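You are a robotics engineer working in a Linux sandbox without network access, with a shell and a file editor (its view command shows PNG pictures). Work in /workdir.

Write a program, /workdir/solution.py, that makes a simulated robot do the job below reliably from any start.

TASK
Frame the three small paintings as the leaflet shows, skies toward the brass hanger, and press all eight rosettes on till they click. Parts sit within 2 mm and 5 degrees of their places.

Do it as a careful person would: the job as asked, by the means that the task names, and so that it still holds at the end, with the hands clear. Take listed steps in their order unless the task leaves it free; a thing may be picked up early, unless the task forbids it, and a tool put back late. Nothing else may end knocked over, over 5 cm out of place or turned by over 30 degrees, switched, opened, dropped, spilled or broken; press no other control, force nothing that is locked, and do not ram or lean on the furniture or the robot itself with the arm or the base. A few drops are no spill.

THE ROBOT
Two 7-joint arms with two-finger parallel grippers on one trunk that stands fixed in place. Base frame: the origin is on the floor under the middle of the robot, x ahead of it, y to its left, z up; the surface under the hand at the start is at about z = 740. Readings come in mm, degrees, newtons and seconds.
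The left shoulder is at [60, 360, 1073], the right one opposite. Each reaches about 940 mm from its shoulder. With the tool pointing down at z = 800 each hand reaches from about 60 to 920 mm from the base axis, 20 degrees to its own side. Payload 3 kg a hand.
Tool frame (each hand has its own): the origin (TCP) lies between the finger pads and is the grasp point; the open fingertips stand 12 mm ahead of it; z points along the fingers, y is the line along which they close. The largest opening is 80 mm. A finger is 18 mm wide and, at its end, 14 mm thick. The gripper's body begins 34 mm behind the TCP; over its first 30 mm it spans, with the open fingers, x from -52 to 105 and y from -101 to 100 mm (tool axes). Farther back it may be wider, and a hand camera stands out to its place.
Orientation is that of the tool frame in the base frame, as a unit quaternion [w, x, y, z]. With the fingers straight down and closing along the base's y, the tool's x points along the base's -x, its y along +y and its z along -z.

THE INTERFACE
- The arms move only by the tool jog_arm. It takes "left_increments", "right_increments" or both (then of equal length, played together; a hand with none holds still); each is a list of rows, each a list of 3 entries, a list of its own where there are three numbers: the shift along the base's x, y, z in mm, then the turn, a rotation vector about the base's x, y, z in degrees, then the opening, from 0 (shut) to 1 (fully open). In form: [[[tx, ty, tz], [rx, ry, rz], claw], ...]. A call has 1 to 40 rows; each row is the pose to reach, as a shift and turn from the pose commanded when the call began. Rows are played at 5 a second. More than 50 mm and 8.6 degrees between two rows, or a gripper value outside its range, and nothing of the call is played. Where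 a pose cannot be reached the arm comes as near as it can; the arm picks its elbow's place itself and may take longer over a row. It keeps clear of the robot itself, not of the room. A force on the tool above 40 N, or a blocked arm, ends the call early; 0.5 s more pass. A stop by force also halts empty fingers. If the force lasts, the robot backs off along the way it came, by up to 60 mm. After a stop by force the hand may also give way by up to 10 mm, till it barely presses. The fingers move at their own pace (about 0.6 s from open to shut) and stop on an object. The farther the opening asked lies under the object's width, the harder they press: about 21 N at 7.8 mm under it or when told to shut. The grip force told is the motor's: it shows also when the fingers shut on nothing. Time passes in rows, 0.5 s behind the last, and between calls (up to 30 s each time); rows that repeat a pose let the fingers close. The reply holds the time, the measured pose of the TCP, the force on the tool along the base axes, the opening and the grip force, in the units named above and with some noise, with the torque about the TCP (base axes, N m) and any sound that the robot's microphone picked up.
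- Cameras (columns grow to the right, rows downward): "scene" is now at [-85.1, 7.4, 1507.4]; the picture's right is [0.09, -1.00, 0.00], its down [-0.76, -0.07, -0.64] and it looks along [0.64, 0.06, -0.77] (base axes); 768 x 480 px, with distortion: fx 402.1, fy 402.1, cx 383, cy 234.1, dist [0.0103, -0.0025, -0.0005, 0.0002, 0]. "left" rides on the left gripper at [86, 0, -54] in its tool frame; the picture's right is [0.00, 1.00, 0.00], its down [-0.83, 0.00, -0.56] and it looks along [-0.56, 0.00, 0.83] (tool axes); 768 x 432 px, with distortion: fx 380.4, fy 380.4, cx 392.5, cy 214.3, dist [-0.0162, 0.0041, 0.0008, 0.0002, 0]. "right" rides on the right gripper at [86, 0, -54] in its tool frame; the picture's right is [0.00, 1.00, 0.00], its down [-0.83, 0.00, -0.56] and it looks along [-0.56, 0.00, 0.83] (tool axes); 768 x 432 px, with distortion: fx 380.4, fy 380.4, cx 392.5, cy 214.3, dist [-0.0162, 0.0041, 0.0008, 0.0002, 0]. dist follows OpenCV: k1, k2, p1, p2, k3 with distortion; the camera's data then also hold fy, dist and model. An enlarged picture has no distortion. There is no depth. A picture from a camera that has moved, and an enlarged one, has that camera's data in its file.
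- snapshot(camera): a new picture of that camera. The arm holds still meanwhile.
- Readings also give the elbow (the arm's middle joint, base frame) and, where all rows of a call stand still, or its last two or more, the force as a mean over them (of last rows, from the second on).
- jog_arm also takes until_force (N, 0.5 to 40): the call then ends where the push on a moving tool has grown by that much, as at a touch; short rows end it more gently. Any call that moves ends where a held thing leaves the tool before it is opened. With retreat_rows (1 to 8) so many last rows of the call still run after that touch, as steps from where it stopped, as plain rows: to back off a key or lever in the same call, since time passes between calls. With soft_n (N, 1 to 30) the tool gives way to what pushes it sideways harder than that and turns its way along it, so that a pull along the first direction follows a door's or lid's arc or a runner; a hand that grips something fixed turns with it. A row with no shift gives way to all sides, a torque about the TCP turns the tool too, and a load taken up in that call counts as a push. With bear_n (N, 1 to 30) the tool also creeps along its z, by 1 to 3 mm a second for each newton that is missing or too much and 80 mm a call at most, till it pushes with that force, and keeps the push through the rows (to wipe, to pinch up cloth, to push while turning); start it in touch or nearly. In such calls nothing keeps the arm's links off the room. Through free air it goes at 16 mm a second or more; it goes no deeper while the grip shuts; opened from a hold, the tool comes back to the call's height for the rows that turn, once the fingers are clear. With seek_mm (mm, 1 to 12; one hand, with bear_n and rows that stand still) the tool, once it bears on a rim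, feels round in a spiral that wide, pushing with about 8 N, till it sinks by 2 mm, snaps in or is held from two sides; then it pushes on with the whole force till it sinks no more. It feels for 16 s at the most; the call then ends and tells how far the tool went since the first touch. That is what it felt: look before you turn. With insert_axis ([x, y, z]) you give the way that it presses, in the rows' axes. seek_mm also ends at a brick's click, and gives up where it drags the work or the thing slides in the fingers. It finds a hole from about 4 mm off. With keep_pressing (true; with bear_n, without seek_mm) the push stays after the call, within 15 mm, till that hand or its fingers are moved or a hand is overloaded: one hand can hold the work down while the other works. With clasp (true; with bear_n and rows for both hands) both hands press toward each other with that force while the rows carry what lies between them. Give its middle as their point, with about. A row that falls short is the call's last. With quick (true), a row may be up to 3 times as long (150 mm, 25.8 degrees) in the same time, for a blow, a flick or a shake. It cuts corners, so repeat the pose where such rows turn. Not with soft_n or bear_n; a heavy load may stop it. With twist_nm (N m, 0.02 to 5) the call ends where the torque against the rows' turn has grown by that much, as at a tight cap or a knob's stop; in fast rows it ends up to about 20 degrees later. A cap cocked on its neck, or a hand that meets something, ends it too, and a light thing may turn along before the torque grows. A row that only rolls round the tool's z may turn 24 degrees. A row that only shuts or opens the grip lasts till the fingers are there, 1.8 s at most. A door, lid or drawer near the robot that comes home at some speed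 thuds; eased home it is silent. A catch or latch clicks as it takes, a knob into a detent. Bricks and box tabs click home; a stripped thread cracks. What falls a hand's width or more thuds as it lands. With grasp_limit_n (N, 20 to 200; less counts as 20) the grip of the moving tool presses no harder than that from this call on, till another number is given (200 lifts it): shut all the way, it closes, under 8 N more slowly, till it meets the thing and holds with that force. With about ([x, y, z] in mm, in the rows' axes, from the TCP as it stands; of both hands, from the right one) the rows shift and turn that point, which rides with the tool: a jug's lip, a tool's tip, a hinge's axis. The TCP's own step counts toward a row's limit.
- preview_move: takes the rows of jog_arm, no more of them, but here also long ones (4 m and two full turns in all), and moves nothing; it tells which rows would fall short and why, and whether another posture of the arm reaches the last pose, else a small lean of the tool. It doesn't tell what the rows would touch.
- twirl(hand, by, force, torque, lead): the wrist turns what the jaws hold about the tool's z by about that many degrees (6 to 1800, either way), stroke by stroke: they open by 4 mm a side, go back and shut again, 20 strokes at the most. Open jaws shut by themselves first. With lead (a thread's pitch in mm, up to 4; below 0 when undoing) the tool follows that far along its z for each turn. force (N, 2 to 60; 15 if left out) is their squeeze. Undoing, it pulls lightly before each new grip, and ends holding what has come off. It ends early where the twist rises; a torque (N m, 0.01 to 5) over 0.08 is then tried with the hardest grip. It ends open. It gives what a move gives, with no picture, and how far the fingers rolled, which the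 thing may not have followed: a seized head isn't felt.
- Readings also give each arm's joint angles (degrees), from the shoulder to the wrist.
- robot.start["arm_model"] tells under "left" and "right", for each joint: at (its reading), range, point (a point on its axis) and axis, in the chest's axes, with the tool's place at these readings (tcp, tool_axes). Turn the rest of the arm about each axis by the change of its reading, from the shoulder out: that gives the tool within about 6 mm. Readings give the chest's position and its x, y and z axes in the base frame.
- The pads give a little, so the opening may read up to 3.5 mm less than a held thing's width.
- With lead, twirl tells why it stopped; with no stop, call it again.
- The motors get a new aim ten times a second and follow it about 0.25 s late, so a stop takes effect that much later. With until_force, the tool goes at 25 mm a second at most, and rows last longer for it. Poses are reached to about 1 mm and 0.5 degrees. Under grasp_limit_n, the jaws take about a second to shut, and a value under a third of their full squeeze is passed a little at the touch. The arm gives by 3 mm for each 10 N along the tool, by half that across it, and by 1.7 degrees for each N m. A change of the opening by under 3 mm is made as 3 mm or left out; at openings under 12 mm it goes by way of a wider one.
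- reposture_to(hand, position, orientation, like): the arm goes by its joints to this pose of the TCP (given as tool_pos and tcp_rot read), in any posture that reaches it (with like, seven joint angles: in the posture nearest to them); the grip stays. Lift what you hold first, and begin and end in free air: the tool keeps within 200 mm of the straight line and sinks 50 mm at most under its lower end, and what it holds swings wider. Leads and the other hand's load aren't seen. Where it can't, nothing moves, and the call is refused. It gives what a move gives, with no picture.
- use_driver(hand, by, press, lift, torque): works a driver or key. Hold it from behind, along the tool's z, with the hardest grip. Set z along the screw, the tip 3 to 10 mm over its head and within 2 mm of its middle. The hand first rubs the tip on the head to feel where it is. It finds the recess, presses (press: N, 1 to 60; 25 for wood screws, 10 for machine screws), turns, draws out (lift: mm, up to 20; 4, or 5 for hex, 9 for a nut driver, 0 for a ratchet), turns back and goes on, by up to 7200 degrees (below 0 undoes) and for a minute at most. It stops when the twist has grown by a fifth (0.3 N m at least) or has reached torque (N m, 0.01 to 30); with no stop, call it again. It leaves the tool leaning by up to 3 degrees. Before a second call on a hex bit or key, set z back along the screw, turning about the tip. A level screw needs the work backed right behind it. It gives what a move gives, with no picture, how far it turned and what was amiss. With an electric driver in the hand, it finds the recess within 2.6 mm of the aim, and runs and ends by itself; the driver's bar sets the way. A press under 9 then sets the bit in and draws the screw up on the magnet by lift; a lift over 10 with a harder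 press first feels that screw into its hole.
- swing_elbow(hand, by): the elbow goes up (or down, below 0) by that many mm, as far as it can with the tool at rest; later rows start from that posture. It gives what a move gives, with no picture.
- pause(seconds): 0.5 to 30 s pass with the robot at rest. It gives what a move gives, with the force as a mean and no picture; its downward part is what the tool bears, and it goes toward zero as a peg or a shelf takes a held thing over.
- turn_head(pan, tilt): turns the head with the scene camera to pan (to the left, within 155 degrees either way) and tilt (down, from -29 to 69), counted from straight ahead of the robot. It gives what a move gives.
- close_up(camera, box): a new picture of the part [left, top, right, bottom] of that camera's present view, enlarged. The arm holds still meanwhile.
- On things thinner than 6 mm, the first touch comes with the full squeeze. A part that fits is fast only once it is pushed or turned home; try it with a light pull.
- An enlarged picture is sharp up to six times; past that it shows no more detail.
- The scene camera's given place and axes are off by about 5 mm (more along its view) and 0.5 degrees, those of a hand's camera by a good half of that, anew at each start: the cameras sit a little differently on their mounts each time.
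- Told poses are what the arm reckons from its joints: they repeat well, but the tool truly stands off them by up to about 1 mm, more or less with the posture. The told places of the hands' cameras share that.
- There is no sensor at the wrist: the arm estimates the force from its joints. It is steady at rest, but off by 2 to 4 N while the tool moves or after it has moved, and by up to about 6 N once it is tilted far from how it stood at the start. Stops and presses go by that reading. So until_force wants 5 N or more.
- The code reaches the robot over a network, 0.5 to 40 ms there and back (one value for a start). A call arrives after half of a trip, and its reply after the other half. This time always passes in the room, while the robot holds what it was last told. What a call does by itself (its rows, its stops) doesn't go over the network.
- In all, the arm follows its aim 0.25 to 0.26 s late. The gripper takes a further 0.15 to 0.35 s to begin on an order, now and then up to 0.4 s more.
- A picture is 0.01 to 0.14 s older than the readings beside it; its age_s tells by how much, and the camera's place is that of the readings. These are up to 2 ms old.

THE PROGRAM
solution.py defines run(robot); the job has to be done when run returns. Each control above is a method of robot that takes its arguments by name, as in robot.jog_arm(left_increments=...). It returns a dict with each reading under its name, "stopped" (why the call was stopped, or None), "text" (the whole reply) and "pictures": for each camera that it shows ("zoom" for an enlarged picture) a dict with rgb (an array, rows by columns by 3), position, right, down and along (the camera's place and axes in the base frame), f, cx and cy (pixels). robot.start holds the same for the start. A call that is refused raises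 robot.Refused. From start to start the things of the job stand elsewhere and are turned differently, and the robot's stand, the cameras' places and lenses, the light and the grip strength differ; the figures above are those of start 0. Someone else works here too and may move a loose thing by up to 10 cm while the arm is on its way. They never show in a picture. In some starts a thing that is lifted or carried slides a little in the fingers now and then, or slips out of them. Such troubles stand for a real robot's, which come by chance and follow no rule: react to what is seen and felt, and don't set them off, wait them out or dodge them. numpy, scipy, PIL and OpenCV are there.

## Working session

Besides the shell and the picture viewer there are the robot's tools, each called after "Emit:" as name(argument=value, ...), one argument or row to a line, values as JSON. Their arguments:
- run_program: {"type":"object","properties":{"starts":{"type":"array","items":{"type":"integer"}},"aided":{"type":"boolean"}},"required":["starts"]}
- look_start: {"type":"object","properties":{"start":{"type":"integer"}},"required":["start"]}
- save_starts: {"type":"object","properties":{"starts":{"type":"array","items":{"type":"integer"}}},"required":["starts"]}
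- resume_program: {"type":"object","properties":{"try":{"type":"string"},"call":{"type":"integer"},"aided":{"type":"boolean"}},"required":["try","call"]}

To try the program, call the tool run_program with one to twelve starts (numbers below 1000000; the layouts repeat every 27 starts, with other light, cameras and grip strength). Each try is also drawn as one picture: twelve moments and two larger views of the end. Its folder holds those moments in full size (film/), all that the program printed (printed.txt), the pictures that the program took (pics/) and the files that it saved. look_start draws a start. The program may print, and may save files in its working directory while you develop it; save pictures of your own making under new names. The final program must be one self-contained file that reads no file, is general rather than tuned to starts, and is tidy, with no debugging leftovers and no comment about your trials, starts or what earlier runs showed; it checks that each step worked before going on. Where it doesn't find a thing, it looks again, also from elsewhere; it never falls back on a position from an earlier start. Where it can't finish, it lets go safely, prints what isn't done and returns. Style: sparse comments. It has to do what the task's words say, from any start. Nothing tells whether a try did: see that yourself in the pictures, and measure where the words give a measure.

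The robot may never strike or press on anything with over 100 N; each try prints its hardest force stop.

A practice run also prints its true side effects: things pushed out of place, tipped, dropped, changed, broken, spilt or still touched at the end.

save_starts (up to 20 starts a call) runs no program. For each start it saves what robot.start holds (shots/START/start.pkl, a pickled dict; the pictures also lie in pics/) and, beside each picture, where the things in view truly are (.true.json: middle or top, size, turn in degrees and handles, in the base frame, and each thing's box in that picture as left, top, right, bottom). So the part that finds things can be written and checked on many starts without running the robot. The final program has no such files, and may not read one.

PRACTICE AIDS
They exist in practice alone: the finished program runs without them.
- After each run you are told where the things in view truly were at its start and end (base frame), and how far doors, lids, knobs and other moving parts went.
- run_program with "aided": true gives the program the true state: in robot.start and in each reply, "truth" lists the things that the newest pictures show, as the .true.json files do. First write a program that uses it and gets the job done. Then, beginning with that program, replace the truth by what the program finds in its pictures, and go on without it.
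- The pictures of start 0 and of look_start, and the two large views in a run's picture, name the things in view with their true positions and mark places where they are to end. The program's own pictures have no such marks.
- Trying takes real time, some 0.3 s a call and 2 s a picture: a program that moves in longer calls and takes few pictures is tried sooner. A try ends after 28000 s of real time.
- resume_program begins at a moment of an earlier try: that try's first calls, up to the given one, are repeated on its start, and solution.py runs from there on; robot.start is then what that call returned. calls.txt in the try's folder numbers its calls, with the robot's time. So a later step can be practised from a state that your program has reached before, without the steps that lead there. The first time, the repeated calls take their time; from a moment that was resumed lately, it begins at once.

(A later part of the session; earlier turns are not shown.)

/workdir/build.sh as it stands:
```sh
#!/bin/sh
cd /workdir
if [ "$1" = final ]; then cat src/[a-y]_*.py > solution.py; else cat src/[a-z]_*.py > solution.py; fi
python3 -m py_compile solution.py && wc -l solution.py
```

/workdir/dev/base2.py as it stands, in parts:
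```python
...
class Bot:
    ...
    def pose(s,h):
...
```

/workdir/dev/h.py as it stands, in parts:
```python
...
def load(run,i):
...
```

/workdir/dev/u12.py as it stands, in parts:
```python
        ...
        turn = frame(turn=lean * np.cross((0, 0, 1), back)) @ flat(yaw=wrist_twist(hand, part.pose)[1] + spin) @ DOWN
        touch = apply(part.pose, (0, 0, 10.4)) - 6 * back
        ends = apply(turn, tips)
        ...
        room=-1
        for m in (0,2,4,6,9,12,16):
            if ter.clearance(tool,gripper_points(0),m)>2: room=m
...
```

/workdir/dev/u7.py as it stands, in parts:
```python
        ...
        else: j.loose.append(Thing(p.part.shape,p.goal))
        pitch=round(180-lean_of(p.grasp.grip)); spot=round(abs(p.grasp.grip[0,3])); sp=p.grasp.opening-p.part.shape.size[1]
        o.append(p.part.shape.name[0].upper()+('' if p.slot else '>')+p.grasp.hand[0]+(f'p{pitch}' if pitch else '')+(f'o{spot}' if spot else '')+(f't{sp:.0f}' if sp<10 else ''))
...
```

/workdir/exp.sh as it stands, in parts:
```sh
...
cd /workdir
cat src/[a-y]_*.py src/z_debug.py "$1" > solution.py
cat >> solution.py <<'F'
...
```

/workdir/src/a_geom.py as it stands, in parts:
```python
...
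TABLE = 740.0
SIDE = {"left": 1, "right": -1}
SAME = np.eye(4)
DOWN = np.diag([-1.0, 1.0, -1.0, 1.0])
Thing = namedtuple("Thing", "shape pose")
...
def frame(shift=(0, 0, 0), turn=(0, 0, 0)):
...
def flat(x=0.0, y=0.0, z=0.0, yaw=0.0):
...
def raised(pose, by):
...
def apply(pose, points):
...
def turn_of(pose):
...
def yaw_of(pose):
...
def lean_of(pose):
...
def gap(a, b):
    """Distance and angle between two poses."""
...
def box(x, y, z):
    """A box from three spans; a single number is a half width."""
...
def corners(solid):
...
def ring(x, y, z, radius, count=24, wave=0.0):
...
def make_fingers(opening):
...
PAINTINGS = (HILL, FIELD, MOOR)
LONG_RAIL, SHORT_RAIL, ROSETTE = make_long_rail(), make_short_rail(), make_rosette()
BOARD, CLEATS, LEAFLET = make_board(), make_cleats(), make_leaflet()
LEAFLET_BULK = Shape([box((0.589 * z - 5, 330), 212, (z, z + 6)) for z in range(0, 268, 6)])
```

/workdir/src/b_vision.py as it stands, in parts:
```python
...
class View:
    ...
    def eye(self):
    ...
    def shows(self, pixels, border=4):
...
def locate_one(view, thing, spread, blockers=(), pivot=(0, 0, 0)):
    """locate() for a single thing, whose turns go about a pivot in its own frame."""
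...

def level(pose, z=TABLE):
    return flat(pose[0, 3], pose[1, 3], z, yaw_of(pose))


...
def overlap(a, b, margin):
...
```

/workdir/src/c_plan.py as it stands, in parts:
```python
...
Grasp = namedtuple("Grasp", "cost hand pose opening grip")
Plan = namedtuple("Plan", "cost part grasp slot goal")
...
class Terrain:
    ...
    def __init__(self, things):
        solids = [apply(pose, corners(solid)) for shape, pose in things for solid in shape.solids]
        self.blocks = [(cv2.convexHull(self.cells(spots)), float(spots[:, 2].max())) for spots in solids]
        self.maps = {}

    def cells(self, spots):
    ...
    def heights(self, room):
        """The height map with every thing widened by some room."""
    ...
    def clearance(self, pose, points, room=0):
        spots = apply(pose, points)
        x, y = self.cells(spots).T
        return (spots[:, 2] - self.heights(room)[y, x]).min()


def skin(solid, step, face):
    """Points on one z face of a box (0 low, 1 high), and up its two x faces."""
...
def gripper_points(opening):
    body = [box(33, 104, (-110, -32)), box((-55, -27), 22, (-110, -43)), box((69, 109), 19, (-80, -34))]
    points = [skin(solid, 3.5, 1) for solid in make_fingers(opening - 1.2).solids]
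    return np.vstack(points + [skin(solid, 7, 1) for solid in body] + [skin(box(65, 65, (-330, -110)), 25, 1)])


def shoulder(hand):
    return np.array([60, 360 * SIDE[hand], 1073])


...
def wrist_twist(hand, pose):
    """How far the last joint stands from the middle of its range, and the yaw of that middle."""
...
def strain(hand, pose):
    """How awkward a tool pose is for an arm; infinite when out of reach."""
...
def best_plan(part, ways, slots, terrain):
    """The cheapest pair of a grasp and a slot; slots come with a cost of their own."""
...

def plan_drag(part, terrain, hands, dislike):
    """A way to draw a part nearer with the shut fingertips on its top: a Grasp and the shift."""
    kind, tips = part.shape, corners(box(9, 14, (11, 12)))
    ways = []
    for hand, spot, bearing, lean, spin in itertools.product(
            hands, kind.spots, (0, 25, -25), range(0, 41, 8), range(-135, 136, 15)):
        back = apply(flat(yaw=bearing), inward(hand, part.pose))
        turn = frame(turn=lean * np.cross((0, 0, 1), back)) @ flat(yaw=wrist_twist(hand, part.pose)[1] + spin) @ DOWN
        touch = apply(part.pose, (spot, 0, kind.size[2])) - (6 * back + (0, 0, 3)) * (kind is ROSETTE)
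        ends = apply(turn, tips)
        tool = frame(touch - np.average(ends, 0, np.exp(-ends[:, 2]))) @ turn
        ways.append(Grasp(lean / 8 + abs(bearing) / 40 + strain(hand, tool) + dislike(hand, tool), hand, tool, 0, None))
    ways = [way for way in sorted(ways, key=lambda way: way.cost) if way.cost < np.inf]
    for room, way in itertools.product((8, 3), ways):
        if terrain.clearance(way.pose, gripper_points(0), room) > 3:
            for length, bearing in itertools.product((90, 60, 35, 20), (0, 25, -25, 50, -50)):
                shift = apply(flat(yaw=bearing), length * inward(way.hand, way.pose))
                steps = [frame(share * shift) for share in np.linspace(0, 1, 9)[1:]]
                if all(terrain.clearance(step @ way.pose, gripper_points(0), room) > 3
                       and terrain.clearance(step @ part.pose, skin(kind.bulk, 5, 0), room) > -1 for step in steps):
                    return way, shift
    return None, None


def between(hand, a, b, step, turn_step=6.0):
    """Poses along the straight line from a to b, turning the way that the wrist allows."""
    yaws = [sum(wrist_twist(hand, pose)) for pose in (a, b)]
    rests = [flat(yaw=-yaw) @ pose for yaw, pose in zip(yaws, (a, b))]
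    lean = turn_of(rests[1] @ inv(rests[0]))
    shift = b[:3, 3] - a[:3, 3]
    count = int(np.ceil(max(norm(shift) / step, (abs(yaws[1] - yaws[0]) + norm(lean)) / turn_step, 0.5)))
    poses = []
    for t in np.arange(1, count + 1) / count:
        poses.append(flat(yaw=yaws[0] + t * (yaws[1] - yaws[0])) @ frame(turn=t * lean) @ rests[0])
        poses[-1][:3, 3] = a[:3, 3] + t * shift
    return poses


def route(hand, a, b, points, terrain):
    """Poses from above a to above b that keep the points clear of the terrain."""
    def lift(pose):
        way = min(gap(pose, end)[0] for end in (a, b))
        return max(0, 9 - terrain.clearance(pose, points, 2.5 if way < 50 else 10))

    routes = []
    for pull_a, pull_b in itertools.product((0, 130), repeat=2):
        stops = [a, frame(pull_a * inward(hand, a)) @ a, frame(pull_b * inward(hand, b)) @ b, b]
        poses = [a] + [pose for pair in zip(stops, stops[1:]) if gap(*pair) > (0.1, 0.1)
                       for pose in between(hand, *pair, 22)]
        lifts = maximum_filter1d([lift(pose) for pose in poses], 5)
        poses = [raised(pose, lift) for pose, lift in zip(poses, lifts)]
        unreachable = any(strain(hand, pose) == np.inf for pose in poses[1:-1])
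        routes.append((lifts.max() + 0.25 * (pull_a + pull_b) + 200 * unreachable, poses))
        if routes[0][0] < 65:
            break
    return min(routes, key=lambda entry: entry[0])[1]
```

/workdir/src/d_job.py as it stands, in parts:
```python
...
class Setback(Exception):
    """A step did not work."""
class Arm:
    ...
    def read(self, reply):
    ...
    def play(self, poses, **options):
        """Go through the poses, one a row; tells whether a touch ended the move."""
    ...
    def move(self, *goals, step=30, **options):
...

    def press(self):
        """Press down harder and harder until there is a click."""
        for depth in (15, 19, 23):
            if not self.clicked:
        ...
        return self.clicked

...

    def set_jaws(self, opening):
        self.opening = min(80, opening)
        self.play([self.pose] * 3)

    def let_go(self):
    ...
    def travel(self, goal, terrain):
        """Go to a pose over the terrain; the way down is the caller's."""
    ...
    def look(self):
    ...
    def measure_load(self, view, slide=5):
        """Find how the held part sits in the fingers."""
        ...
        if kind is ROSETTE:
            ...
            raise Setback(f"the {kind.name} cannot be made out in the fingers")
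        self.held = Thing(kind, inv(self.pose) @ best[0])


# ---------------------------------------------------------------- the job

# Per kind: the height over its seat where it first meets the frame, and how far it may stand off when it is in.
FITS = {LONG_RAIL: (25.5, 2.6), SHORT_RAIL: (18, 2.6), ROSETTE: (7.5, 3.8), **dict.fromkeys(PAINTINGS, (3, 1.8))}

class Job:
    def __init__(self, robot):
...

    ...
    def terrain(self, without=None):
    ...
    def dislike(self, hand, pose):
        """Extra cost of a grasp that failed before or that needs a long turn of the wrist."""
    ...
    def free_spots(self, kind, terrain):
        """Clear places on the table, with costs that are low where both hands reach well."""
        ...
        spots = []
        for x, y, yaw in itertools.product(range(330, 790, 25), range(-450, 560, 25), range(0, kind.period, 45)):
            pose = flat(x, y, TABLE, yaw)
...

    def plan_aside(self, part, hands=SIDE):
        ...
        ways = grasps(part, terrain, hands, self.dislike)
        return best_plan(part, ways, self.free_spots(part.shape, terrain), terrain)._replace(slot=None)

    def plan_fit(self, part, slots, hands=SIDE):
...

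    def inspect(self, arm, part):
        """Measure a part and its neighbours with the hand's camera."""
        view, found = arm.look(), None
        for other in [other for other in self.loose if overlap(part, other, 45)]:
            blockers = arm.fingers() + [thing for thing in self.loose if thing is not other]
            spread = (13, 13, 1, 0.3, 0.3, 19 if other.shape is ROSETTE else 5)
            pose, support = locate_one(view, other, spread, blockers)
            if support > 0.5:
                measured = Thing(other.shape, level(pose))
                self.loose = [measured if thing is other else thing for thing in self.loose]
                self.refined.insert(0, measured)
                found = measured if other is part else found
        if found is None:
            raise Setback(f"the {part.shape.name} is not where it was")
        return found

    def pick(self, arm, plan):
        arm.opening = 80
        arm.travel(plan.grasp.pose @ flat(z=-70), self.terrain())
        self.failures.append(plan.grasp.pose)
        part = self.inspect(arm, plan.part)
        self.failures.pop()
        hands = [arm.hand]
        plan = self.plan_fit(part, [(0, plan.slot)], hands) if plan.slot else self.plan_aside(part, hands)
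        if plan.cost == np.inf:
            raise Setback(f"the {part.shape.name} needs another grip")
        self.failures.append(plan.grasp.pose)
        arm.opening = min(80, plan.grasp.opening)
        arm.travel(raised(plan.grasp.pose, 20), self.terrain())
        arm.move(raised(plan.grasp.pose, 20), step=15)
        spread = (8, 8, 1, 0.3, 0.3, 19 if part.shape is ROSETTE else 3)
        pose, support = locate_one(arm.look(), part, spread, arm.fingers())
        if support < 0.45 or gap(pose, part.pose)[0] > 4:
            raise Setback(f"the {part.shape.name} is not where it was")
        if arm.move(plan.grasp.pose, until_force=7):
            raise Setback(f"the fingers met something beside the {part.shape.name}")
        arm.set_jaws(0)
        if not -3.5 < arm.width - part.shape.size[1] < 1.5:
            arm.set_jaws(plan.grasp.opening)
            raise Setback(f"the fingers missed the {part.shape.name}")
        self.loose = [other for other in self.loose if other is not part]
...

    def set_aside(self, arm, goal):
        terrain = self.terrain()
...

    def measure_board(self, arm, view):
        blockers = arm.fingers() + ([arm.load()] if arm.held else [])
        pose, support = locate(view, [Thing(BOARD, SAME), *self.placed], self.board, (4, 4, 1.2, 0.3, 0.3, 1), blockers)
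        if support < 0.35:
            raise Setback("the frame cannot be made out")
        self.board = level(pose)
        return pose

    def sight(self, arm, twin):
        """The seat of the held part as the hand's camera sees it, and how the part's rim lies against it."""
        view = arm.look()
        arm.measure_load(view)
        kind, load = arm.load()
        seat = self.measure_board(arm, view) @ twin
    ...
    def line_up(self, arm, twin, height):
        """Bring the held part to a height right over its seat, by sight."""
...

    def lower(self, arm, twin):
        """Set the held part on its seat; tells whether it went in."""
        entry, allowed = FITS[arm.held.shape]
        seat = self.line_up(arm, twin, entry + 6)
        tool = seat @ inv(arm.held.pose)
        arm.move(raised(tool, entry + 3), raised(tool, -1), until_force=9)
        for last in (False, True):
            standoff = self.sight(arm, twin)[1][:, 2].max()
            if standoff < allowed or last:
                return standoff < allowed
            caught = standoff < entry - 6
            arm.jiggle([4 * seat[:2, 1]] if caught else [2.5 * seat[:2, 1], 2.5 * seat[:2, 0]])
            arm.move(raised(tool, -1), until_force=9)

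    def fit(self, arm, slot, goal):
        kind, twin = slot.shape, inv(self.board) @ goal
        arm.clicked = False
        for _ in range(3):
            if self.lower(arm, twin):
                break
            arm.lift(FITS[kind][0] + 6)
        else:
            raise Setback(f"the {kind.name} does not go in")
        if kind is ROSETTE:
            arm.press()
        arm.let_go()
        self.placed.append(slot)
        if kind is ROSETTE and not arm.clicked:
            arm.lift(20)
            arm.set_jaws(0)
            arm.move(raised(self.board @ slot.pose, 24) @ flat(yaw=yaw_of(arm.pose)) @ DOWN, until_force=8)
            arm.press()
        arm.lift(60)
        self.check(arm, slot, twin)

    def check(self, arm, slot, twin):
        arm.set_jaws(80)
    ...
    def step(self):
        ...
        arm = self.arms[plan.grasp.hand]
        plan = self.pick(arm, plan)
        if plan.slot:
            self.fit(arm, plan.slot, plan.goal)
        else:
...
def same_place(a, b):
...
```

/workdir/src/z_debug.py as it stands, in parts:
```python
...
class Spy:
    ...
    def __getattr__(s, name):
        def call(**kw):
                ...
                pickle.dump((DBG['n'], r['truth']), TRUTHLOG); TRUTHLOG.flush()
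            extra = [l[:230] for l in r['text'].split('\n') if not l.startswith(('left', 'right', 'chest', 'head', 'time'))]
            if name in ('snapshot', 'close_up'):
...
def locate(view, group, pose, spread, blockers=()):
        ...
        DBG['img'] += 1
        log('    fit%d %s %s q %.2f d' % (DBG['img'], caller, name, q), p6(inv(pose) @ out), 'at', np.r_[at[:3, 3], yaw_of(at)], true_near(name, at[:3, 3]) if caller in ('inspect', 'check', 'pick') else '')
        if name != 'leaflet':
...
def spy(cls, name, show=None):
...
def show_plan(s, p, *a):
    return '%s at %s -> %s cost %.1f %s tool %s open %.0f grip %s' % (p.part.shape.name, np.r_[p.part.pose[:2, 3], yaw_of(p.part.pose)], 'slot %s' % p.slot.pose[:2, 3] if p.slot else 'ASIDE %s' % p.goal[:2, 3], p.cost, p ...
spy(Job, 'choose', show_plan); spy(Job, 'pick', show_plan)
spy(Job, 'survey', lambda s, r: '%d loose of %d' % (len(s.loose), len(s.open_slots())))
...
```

View /workdir/tmp/a.png

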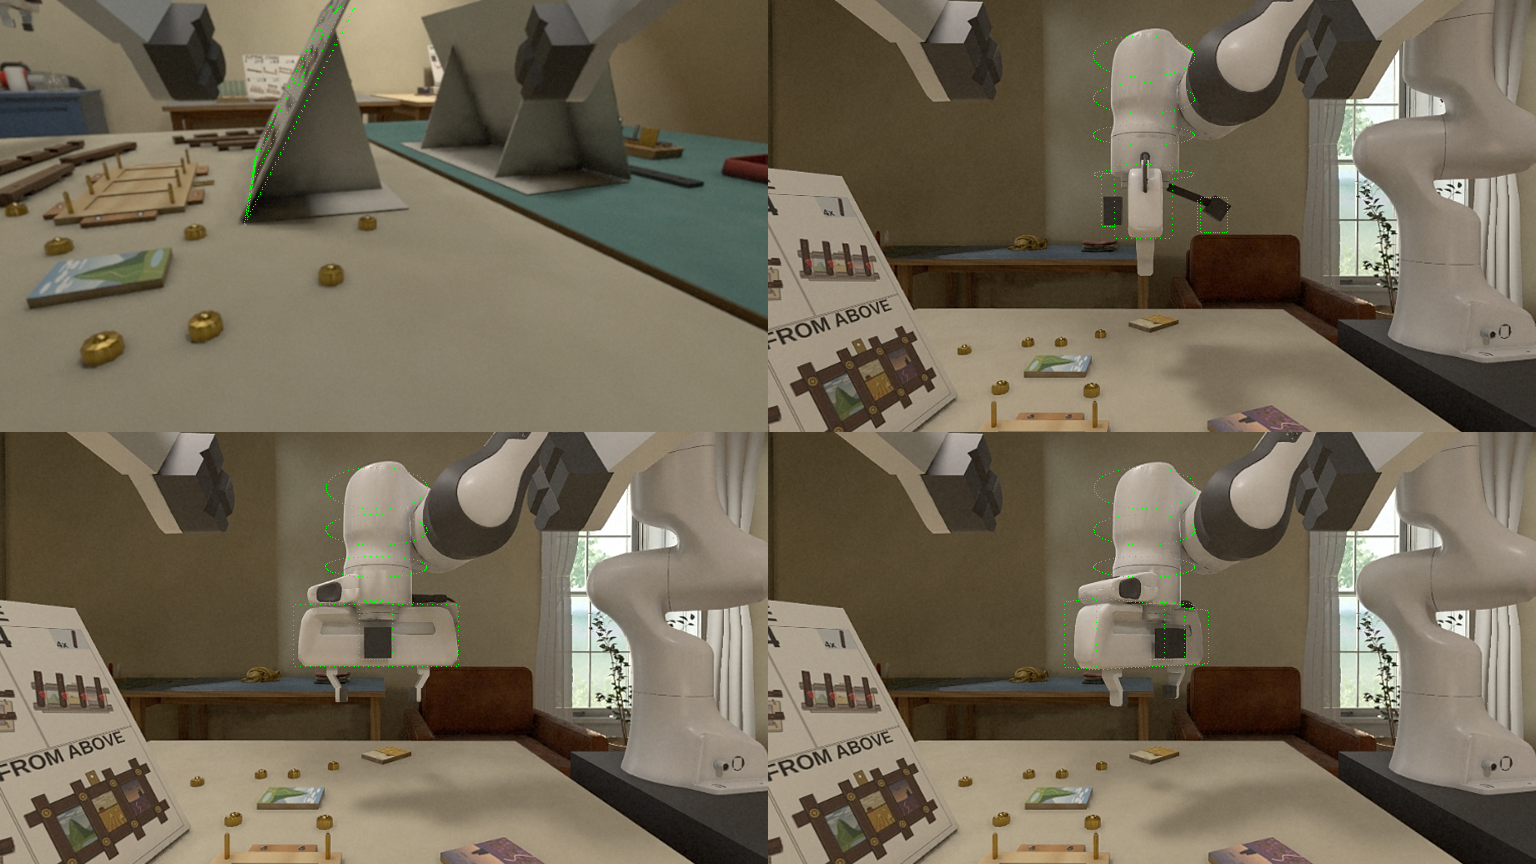

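```bash
cd /workdir; python3 - <<'E'
p='src/c_plan.py'; s=open(p).read()
def rep(a,b):
    global s
    assert s.count(a)==1,(a,s.count(a)); s=s.replace(a,b)
i=s.index('    body = [box(33'); j=s.index('def shoulder')
s=s[:i]+'''    body = [box(26, 103, (-110, -33)), box((-53, -26), 19, (-80, -42)), box((70, 107), 17, (-82, -35)),
            box(42, (-96, 0), (-150, -109))]
    points = [skin(solid, 3.5, 1) for solid in make_fingers(opening - 1.2).solids]
    points += [skin(solid, 7, 1) for solid in body]
    return np.vstack(points + [ring(0, 0, z, 50)[:, :3] for z in range(-300, -100, 24)])


'''+s[j:]
open(p,'w').write(s)
E
cd dev; sed -i 's/(0,2,4,6,9,12,16)/(0,1,2,3,4,6,9,12,16)/; s/touch = apply(part.pose, (0, 0, 10.4)) - 6 \* back/touch = apply(part.pose, (0, 0, 10.4))/' u12.py; python3 u12.py;  python3 u7.py 3 8 13
```

```text
8 731
[[ 16.    38.55  16.    -3.47  52.99 138.52 136.49]
 [ 16.    38.18  16.     2.15  51.86 140.99 140.08]
 [ 16.    38.09  16.    11.4   54.25 148.94 148.34]
 [ 16.    38.07  16.    -0.15  52.27 141.89 139.92]
 [ 16.    37.19  16.     1.25  54.85 140.32 139.19]
 [ 16.    37.12  16.     7.46  53.4  149.18 147.24]]
13 0
[]
3 Fr Mr Hl S>l Ll Ll Sl Sl Slo12 Sl Rr Rr Rr Rr Rlp10 Rrp18 R>rp25 Rl 8s
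8 Hro10 Fr Mr S>l R>rp18t7 Ll Ll Sl Sl Sl Sl Rl Rr Rr Rr Rr Rrp10 R>rp25t8 Rr 9s
13 Fr Mr Hro10 Ll Ll Sl Sl Sl Slp10o24 Rl Rr Rr Rr Rr Rrp10 FAIL the rosette cannot be gripped[array([ 908., -212.])] 7s
```

```bash
cd /workdir/dev; cat > u14.py <<'E'
from h import *
import pickle
lay=pickle.load(open('/workdir/tmp/lay.pkl','rb'))
def slack(hand,pose):
    axis = pose[:3, 2]
    back = shoulder(hand) - (pose[:3, 3] - 207 * axis)
    inward = back - (back @ axis) * axis
    return 719.4 - norm(back - 88 * inward / norm(inward))
tips=corners(box(9, 14, (11, 12)))
B,L,T=lay[13]; part=flat(908,-212,740); hand='right'; Li=inv(L)
for mode in ('drag','grasp'):
  for exact in (0,1):
    rnd=np.random.default_rng(0); res=[]
    P=gripper_points(0 if mode=='drag' else 27)
    for bearing,lean,spin in rnd.uniform((-80,10,-150),(80,60,150),(60000,3)):
        back = apply(flat(yaw=bearing), inward(hand, part))
        turn = frame(turn=lean * np.cross((0, 0, 1), back)) @ flat(yaw=wrist_twist(hand, part)[1] + spin) @ DOWN
        roll=np.degrees(np.arcsin(turn[2,1]))
        if mode=='drag':
            ends = apply(turn, tips)
            tool = frame(apply(part, (0, 0, 10.4)) - np.average(ends, 0, np.exp(-ends[:, 2]))) @ turn
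        else:
            if abs(roll)>8: continue
            tool=frame(apply(part,(0,0,1.5-apply(turn,corners(box(9,27.5,(11,12))))[:,2].min())))@turn
        sl=slack(hand,tool)
        if sl<5: continue
        q=apply(Li@tool,P)
        if q[:,2].min()<1: continue
        side=-210-q[:,1]; front=(0.589*(q[:,2]-3)-q[:,0])*0.86; top=q[:,2]-262
        d=np.maximum(np.maximum(side,front),top)
        if exact: d=np.minimum(np.maximum(d,-front-3), np.maximum(np.maximum(side+60,front),top))
        i=d.argmin(); res.append((d[i],sl,bearing,lean,spin,roll,*P[i],*q[i]))
    print(mode,exact); print(np.array(sorted(res)[::-1][:4]))
E
python3 u14.py
```

```text
drag 0
[[  -0.52    5.75   33.34   35.37   30.56  -22.9   -53.     19.    -42.     95.29 -209.48   78.81]
 [  -1.55   11.88   28.1    37.23   23.52  -23.1   -53.     19.    -42.     98.55 -208.45   79.74]
 [  -2.46   11.26   27.38   36.48   22.46  -22.51  -53.     19.    -42.     99.97 -207.54   79.86]
 [  -2.55   11.58   27.34   36.61   23.65  -23.18  -53.     19.    -42.     98.68 -207.45   79.3 ]]
drag 1
[[  13.43    5.75   33.34   35.37   30.56  -22.9   -26.    103.    -33.     24.51 -223.43   27.22]
 [  13.19    7.12   30.98   34.5    35.8   -25.64  -53.     12.67  -80.     80.85 -223.19  109.19]
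 [  12.87    5.37   31.64   33.89   33.64  -24.07  -53.     19.    -80.     78.36 -222.87  108.05]
 [  11.74    7.17   30.17   33.67   40.87  -27.26  -53.     12.67  -80.     76.41 -221.74  106.68]]
grasp 0
[[ -29.79   26.8    23.43   49.71  149.4    -6.87   26.    -89.27  -33.     74.65 -176.32   70.94]
 [ -31.13   27.16   21.48   49.95  149.25   -5.53   26.    -89.27  -33.     74.66 -174.78   68.29]
 [ -31.8    24.56   24.7    45.25  149.32   -7.35   26.    -89.27  -33.     77.95 -174.75   72.57]
 [ -33.41   20.5    27.     40.82  149.77   -7.96   26.    -89.27  -33.     80.71 -173.69   74.08]]
grasp 1
[[  -0.29    7.13   15.18   26.41  -17.7    -5.36  -26.     61.8   -96.     66.32 -201.47  110.24]
 [  -0.42   24.56   24.7    45.25  149.32   -7.35  -26.    -96.13  -54.     29.3  -194.7    51.91]
 [  -0.42   26.69    8.83   43.85  146.24    1.67   26.    -89.27  -82.     52.74 -176.56   91.71]
 [  -0.45   27.     16.77   45.52  142.25   -6.78  -26.    -82.4   -68.     33.25 -200.05   58.56]]
```

```bash
cd /workdir; python3 - <<'E'
p='src/c_plan.py'; s=open(p).read()
def rep(a,b):
    global s
    assert s.count(a)==1,(a,s.count(a)); s=s.replace(a,b)
rep('''        self.maps = {}
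''','''        self.leaflets = [inv(pose) for shape, pose in things if shape is LEAFLET_BULK]
        self.maps = {}
''')
rep('''        return (spots[:, 2] - self.heights(room)[y, x]).min()
''','''        heights = self.heights(room)[y, x]
        for leaflet in self.leaflets:
            x, y, z = apply(leaflet, spots).T
            hollow = (np.abs(np.abs(y) - room - 205) < 9) & (x - 0.589 * z > 12 + 1.2 * room)
            heights[hollow] = TABLE + 4
        return (spots[:, 2] - heights).min()
''')
i=s.index('def plan_drag'); j=s.index('def between')
s=s[:i]+'''def touches(part, hands, dislike):
    """Ways to set the shut fingertips on top of a part, the cheapest first."""
    kind, tips = part.shape, corners(box(9, 14, (11, 12)))
    ways = []
    for hand, bearing, lean in itertools.product(hands, (0, 15, -15, 30, -30), range(0, 56, 7)):
        back = apply(flat(yaw=bearing), inward(hand, part.pose))
        tilt = frame(turn=lean * np.cross((0, 0, 1), back)) @ flat(yaw=wrist_twist(hand, part.pose)[1])
        for spin, spot in itertools.product(range(-140, 141, 14), kind.spots[:1] + kind.spots[-2:]):
            tool = tilt @ flat(yaw=spin) @ DOWN
            ends = apply(tool, tips)
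            touch = apply(part.pose, (spot, 0, kind.size[2])) - (3 * back + (0, 0, 2)) * (kind is ROSETTE)
            tool[:3, 3] = touch - np.average(ends, 0, np.exp(-ends[:, 2]))
            cost = lean / 8 + abs(bearing) / 40 + strain(hand, tool)
            if cost < np.inf:
                ways.append(Grasp(cost + dislike(hand, tool), hand, tool, 0, None))
    return sorted(ways, key=lambda way: way.cost)


def plan_drag(part, terrain, hands, dislike):
    """Slide a part that cannot be gripped, toward the robot if there is room."""
    fingers, sole = gripper_points(0), skin(part.shape.bulk, 5, 0)
    pulls = sorted(itertools.product((90, 60, 35), range(-175, 176, 25)), key=lambda p: abs(p[1]) - p[0])
    for room, way in itertools.product((10, 5, 2), touches(part, hands, dislike)):
        if terrain.clearance(way.pose, fingers, room) > 3:
            for length, bearing in pulls:
                shift = apply(flat(yaw=bearing), length * inward(way.hand, way.pose))
                steps = [frame(share * shift) for share in np.linspace(1, 0.2, 9)]
                if strain(way.hand, steps[0] @ way.pose) < np.inf and on_table(steps[0] @ part.pose) and all(
                        terrain.clearance(step @ part.pose, sole, room / 2) > -1
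                        and terrain.clearance(step @ way.pose, fingers, room) > 3 for step in steps):
                    return Plan(12 + way.cost, part, way, None, steps[0] @ part.pose)
    return Plan(np.inf, part, None, None, None)


def on_table(pose):
    return 340 < pose[0, 3] < 950 and -470 < pose[1, 3] < 560


'''+s[j:]
rep('''    for pull_a, pull_b in itertools.product((0, 130), repeat=2):
        stops = [a, frame(pull_a * inward(hand, a)) @ a, frame(pull_b * inward(hand, b)) @ b, b]
''','''    pulls = [(0, 0), (-130, 0), (-100, 90 * SIDE[hand])]
    for pull_a, pull_b in itertools.product(pulls, repeat=2):
        stops = [a, flat(*pull_a) @ a, flat(*pull_b) @ b, b]
''')
rep("0.25 * (pull_a + pull_b)","0.25 * (norm(pull_a) + norm(pull_b))")
open(p,'w').write(s)

p='src/d_job.py'; s=open(p).read()
i=s.index('    def press(self)'); j=s.index('    def set_jaws')
s=s[:i]+'''    def press(self, *depths):
        """Press down harder and harder until there is a click."""
        for depth in depths:
            if not self.clicked:
                self.play([raised(self.pose, -depth * share) for share in (0.4, 0.6, 0.8, 0.9, 1, 1, 1, 0, 0)],
                          until_force=28)

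    def sink(self, goal, top, bottom, sway):
        """Go down to a pose, swaying to all sides between two heights over it so as not to snag."""
        phases = np.arange(2 * (top - bottom)) * np.pi / 3
        sways = [flat(*sway * np.sin(a) * np.array([np.cos(0.3 * a), np.sin(0.3 * a)]), top - 0.5 * k) @ goal
                 for k, a in enumerate(phases)]
        return (self.move(raised(goal, top), step=3.5, until_force=9) or self.play(sways, until_force=14)
                or self.move(raised(goal, -1), step=2.5, until_force=9))

'''+s[j:]
i=s.index('# Per kind'); j=s.index('class Job')
s=s[:i]+'''# Heights over the seat: where a part meets the frame, where it may snag, and where it counts as in.
FITS = {LONG_RAIL: (25.5, 8, 2.6), SHORT_RAIL: (18, 13, 2.6), ROSETTE: (7.5, 0, 3.8),
        **dict.fromkeys(PAINTINGS, (3, 0, 1.8))}


'''+s[j:]
rep('''        return best_plan(part, ways, self.free_spots(part.shape, terrain), terrain)._replace(slot=None)
''','''        plan = best_plan(part, ways, self.free_spots(part.shape, terrain), terrain)._replace(slot=None)
        if plan.cost > 14:
            plan = min(plan, plan_drag(part, terrain, hands, self.dislike), key=lambda plan: plan.cost)
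        return plan
''')
i=s.index('    def inspect('); j=s.index('    def set_aside')
s=s[:i]+'''    def inspect(self, arm, part):
        """Measure a part and its neighbours with the hand's camera."""
        view, found = arm.look(), None
        for other in [other for other in self.loose if overlap(part, other, 45)]:
            blockers = arm.fingers() + [thing for thing in self.loose if thing is not other]
            spread = (13, 13, 0.3, 0.2, 0.2, 19 if other.shape is ROSETTE else 5)
            pose, support = locate_one(view, other, spread, blockers)
            if support > 0.5:
                measured = Thing(other.shape, level(pose, eye=view.eye))
                self.loose = [measured if thing is other else thing for thing in self.loose]
                self.refined.insert(0, measured)
                found = measured if other is part else found
        if found is None:
            raise Setback(f"the {part.shape.name} is not where it was")
        return found

    def approach(self, arm, plan):
        """Bring the open fingers over a part, and plan anew with what the hand's camera shows."""
        arm.opening = 80
        arm.travel(plan.grasp.pose @ flat(z=-70), self.terrain())
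        part, hands = self.inspect(arm, plan.part), [arm.hand]
        plan = self.plan_fit(part, [(0, plan.slot)], hands) if plan.slot else self.plan_aside(part, hands)
        if plan.cost == np.inf:
            raise Setback(f"the {part.shape.name} needs another grip")
        arm.opening = min(80, max(plan.grasp.opening, 28))
        arm.travel(raised(plan.grasp.pose, 20), self.terrain())
        arm.move(raised(plan.grasp.pose, 20), until_force=8)
        view = arm.look()
        spread = (8, 8, 0.3, 0.2, 0.2, 19 if part.shape is ROSETTE else 3)
        pose, support = locate_one(view, part, spread, arm.fingers())
        shift = (level(pose, eye=view.eye) - part.pose)[:3, 3]
        if support < 0.45 or norm(shift) > 5:
            raise Setback(f"the {part.shape.name} is not where it was")
        return plan._replace(grasp=plan.grasp._replace(pose=frame(shift) @ plan.grasp.pose))

    def forget(self, part):
        self.loose = [other for other in self.loose if other is not part]
        self.refined = [other for other in self.refined if not same_place(other, part)]

    def drag(self, arm, plan):
        arm.set_jaws(0)
        arm.move(raised(plan.grasp.pose, 7), until_force=7)
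        arm.move(raised(plan.grasp.pose, -5), step=2, until_force=6)
        pressing = raised(arm.pose, -2.5)
        arm.move(pressing, plan.goal @ inv(plan.part.pose) @ pressing, step=5, until_force=18)
        arm.lift(20)
        self.refined = [other for other in self.refined if not same_place(other, plan.part)]

    def pick(self, arm, plan):
        kind, grasp = plan.part.shape, plan.grasp
        if arm.move(raised(grasp.pose, 16), grasp.pose, step=4, until_force=7):
            raise Setback(f"the fingers met something beside the {kind.name}")
        arm.set_jaws(0)
        if not -3.5 < arm.width - kind.size[1] < 1.5:
            arm.set_jaws(grasp.opening)
            raise Setback(f"the fingers missed the {kind.name}")
        self.forget(plan.part)
        arm.held = Thing(kind, inv(grasp.grip))
        arm.lift(12, step=6)
        try:
            arm.measure_load(arm.look(), kind.size[0] / 2.5)
            if gap(arm.held.pose, inv(grasp.grip))[0] > 8 + kind.size[0] / 40:
                raise Setback(f"the {kind.name} lies askew in the fingers")
        except Setback:
            arm.move(grasp.pose, until_force=6)
            arm.let_go()
            raise
        arm.centre_camera()

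'''+s[j:]
rep('''# ---------------------------------------------------------------- the job
''','''    def centre_camera(self):
        """A held part lies midway between the fingers; what the camera shows beside that is its error."""
        middle = apply(self.held.pose, (apply(inv(self.held.pose), (0, 0, 0))[0], 0, self.held.shape.size[2] - 4))
        shift = np.clip(-0.5 * middle[1], -0.7, 0.7)
        self.error = flat(shift) @ self.error
        self.held = self.held._replace(pose=flat(y=shift) @ self.held.pose)


# ---------------------------------------------------------------- the job
''')
s=s.replace("inv(self.pose) @ best[0])\n\n\n    def centre","inv(self.pose) @ best[0])\n\n    def centre")
i=s.index('    def measure_board('); j=s.index('    def sight')
s=s[:i]+'''    def measure_board(self, arm, view):
        blockers = arm.fingers() + ([arm.load()] if arm.held else [])
        group = [Thing(BOARD, SAME), *self.placed]
        pose, support = locate(view, group, self.board, (4, 4, 1.2, 0.3, 0.3, 1), blockers)
        if support < 0.5:
            wider = locate(view, group, self.board, (10, 10, 6, 2, 2, 3), blockers)
            pose, support = wider if wider[1] > support + 0.1 else (pose, support)
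        if support < 0.35:
            raise Setback("the frame cannot be made out")
        self.board = level(pose) if pose[2, 3] < TABLE + 3 else pose
        return pose

'''+s[j:]
i=s.index('    def lower('); j=s.index('    def check(')
s=s[:i]+'''    def lower(self, arm, twin):
        """Set the held part on its seat; tells whether it went in."""
        entry, top, allowed = FITS[arm.held.shape]
        seat = self.line_up(arm, twin, entry + 6)
        arm.move(raised(seat, entry + 3) @ inv(arm.held.pose), until_force=8)
        for sway in (1.5, 2.5):
            arm.sink(seat @ inv(arm.held.pose), top, allowed - 1, sway)
            seen, miss = self.sight(arm, twin)
            if miss[:, 2].max() < allowed:
                return True
            top = miss[:, 2].max() + 1.5
            seat = seen @ level(inv(seen) @ arm.load().pose, 0)
            arm.move(raised(seat, top) @ inv(arm.held.pose), step=3)
        arm.lift(entry + 6 - top, step=6)
        return False

    def fit(self, arm, slot, goal):
        kind, twin = slot.shape, inv(self.board) @ goal
        arm.clicked = False
        if not any(self.lower(arm, twin) for _ in range(3)):
            raise Setback(f"the {kind.name} does not go in")
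        if kind is ROSETTE:
            arm.press(15)
        crown = apply(arm.load().pose, (0, 0, kind.size[2]))
        arm.let_go()
        self.placed.append(slot)
        if kind is ROSETTE and not arm.clicked:
            tool = frame(crown - apply(arm.pose, (0, 0, 12))) @ arm.pose
            arm.lift(20)
            arm.set_jaws(0)
            arm.move(raised(tool, 6), raised(tool, -3), step=3, until_force=8)
            arm.press(13, 17, 21)
        arm.lift(60)
        self.check(arm, slot, twin)

'''+s[j:]
rep('''        plan = self.pick(arm, plan)
        if plan.slot:
''','''        self.failures.append(plan.grasp.pose)
        plan = self.approach(arm, plan)
        if plan.grasp.grip is None:
            return self.drag(arm, plan)
        self.failures[-1] = plan.grasp.pose
        self.pick(arm, plan)
        self.failures.pop()
        if plan.slot:
''')
rep("for x, y, yaw in itertools.product(range(330, 790, 25), range(-450, 560, 25)","for x, y, yaw in itertools.product(range(355, 790, 25), range(-425, 520, 25)")
open(p,'w').write(s)
p='src/b_vision.py'; s=open(p).read()
rep('''def level(pose, z=TABLE):
    return flat(pose[0, 3], pose[1, 3], z, yaw_of(pose))
''','''def level(pose, z=TABLE, eye=None):
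    """A pose laid flat at a height; it gets there along the ray from an eye, or else straight."""
    spot = pose[:3, 3]
    if eye is not None:
        spot = eye + (spot - eye) * (z - eye[2]) / (spot[2] - eye[2])
    return flat(spot[0], spot[1], z, yaw_of(pose))
''')
open(p,'w').write(s)
p='src/z_debug.py'; s=open(p).read()
rep("spy(Job, 'pick', show_plan)","spy(Job, 'approach', show_plan)")
rep("np.r_[p.grasp.grip[0, 3], p.grasp.grip[2, 3], 180 - lean_of(p.grasp.grip)])","'DRAG %s' % turn_of(p.grasp.pose @ DOWN) if p.grasp.grip is None else np.r_[p.grasp.grip[0, 3], p.grasp.grip[2, 3], 180 - lean_of(p.grasp.grip)])")
rep("('inspect', 'check', 'pick')","('inspect', 'check', 'approach')")
rep("""if not l.startswith(('left', 'right', 'chest', 'head', 'time'))]""","""if not l.startswith(('left', 'right', 'chest', 'head', 'time', 'stop'))]""")
open(p,'w').write(s)
p='dev/u7.py'; s=open(p).read()
rep("        pitch=round(","        if p.grasp.grip is None: o.append('DRAG'+p.part.shape.name[0]+'%.0f'%lean_of(p.grasp.pose@DOWN)+str((p.goal-p.part.pose)[:2,3].round())); continue\n        pitch=round(")
open(p,'w').write(s)
E
./build.sh; cd dev; (python3 u7.py $(seq 0 13) > ../tmp/o1 & python3 u7.py $(seq 14 26) > ../tmp/o2; wait); cat ../tmp/o1 ../tmp/o2
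```

```text
1347 solution.py
0 Hl Mr F>rp25o20 Fl Ll Ll Sl Sl Sl S>lp18o74 Sl Rr Rr Rr Rr Rr Rr Rrp10 11s
1 Mr Fr Hro30 S>l Ll Ll R>r Sl Sr Sl Slo12 Rl Rr Rr Rr Rr Rr Rr 12s
2 Fr Mr Hrp10o30 R>r Ll Ll Sl Sl Sl Slp10o24 Rl Rr Rr Rr Rr Rr R>rp18 Rr 12s
3 Fr Mr Hl S>l Ll Ll Sl Sl Slo12 Sl Rr Rr Rr Rr Rlp10 Rrp18 R>rp25 Rl 12s
4 Mr Fr H>ro20 Hl Ll Ll Sl Sl Slp10o24 Slp10o24 Rr Rr Rr Rr Rr Rr Rlp10 11s
5 Ml Fl Hlo10 Ll Ll Sl Sl Slp10o24 Slo74 Rl Rr Rr Rrp10 Rlp10 Rrp10 R>rp25 Rl 10s
6 Hr Ml F>rp18o30 Fl Llt7 Ll Sl Sl Sl S>lp18o74t7 Sr Rr Rr Rr Rr Rr Rr Rr 12s
7 Hl Ml Fl R>l Ll Ll R>l Sl Sl Sl Slp10 Rl Rl Rl Rl Rr Rrp18 Rlp10 11s
8 Hro10 Fr Mr S>l R>rp18t7 Ll Ll Sl Sl Sl Sl Rl Rr Rr Rr Rr Rrp10 R>rp25t8 Rr 12s
9 Hr Mr Fr Ll Ll Sl Sl Sl S>lo55 Sr Rr Rr Rr Rr Rr Rr Rlp10 12s
10 Mr Fro10 Hrp10o20 Llo15 Ll Sl Sl Sl Slp10o24 Rr Rr Rrp10 Rr Rr Rrp10 R>rp18 Rl 11s
11 Fr Mr Hro10 Ll Ll Sl Sl Sl Sl Rl Rr Rr Rr Rr Rrp10 Rrp10 11s
12 Mr Hro10 Fl R>r Ll Ll Sl Sl Sl Slp18o24 Rl Rr Rr Rr Rr Rrp10 R>rp25 Rr 10s
13 Fr Mr Hro10 Ll Ll Sl Sl Sl Slp10o24 Rl Rr Rr Rr Rr Rrp10 DRAGr35[-89. -16.] Rrp10 11s
14 Hl Ml Fl Ll Ll Sl Sl Sl Slp10o24 Rl Rr Rr Rr Rr Rrp10 Rrp18 10s
15 Fr Hl M>rp10o10t9 Ml Ll Ll Sl Slo12 Slp10o24 S>lp10o55t9 Sl Rl Rr Rr Rr Rr Rl Rlp10 13s
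16 Mr Fr Hl Ll Ll Sl Sl Sl Slo12 Rl Rr Rl Rr Rrp10 Rrp10 Rrp18 10s
17 Mr Hro10 Fr R>r Ll Ll R>l Sl Sl Sl Sl Rl Rl Rr Rr Rr Rr Rrp18 11s
18 Mr Fr Hrp10o20 S>l Ll Ll Sl Sl Sl Sl Rl Rr Rr Rr Rr Rr Rrp10 11s
19 Fr Mr Hro10 S>l Ll Ll R>r Sl Sr Slp10o12 Slp10o24 Rl Rr Rr Rr Rl Rrp10 Rlp10 11s
20 Ml Hlo20 Frp10o30 Ll Ll R>l Sl Sl Slp10o12 Slo74 Rl Rl Rl Rr Rr Rrp10 Rrp10 12s
21 Mr Hl Fro30 Ll Llp10o15 R>l Sl Slo12 Slo24 Slp18o24 Rl Rl Rr Rrp10 Rr Rrp18 Rrp18 9s
22 Fro10 Hrp10o20 DRAGm28[-57. -69.] Mr Ll Llo15 R>lp10 Sl Sl Slo24 DRAGs28[-34. -83.] Sro24 Rl Rl Rr Rr Rrp10 Rr Rrp18 10s
23 Mr Fro30 Hrp10o30 R>l Ll Ll Sl Sl Slo24 Slp10o24 Rl Rl Rl Rr Rr Rr Rlp10 11s
24 Mr Fro20 Hlo10 Ll Ll R>l Sl Slp10t4 Sl Sl Rl Rl Rr Rr Rr Rl Rlp10 12s
25 Hr Fr Mr R>rp18t7 Ll Llp10o15 Sl Sl Slo12 Slp10o24 Rr Rr Rr Rr Rr Rr Rrp10 11s
26 Mr Fro30 Hrp10o30 Ll Ll R>r Sl Slo12 Sl Slp10 Rl Rl Rr Rrp10 Rr Rr Rrp18 10s
```

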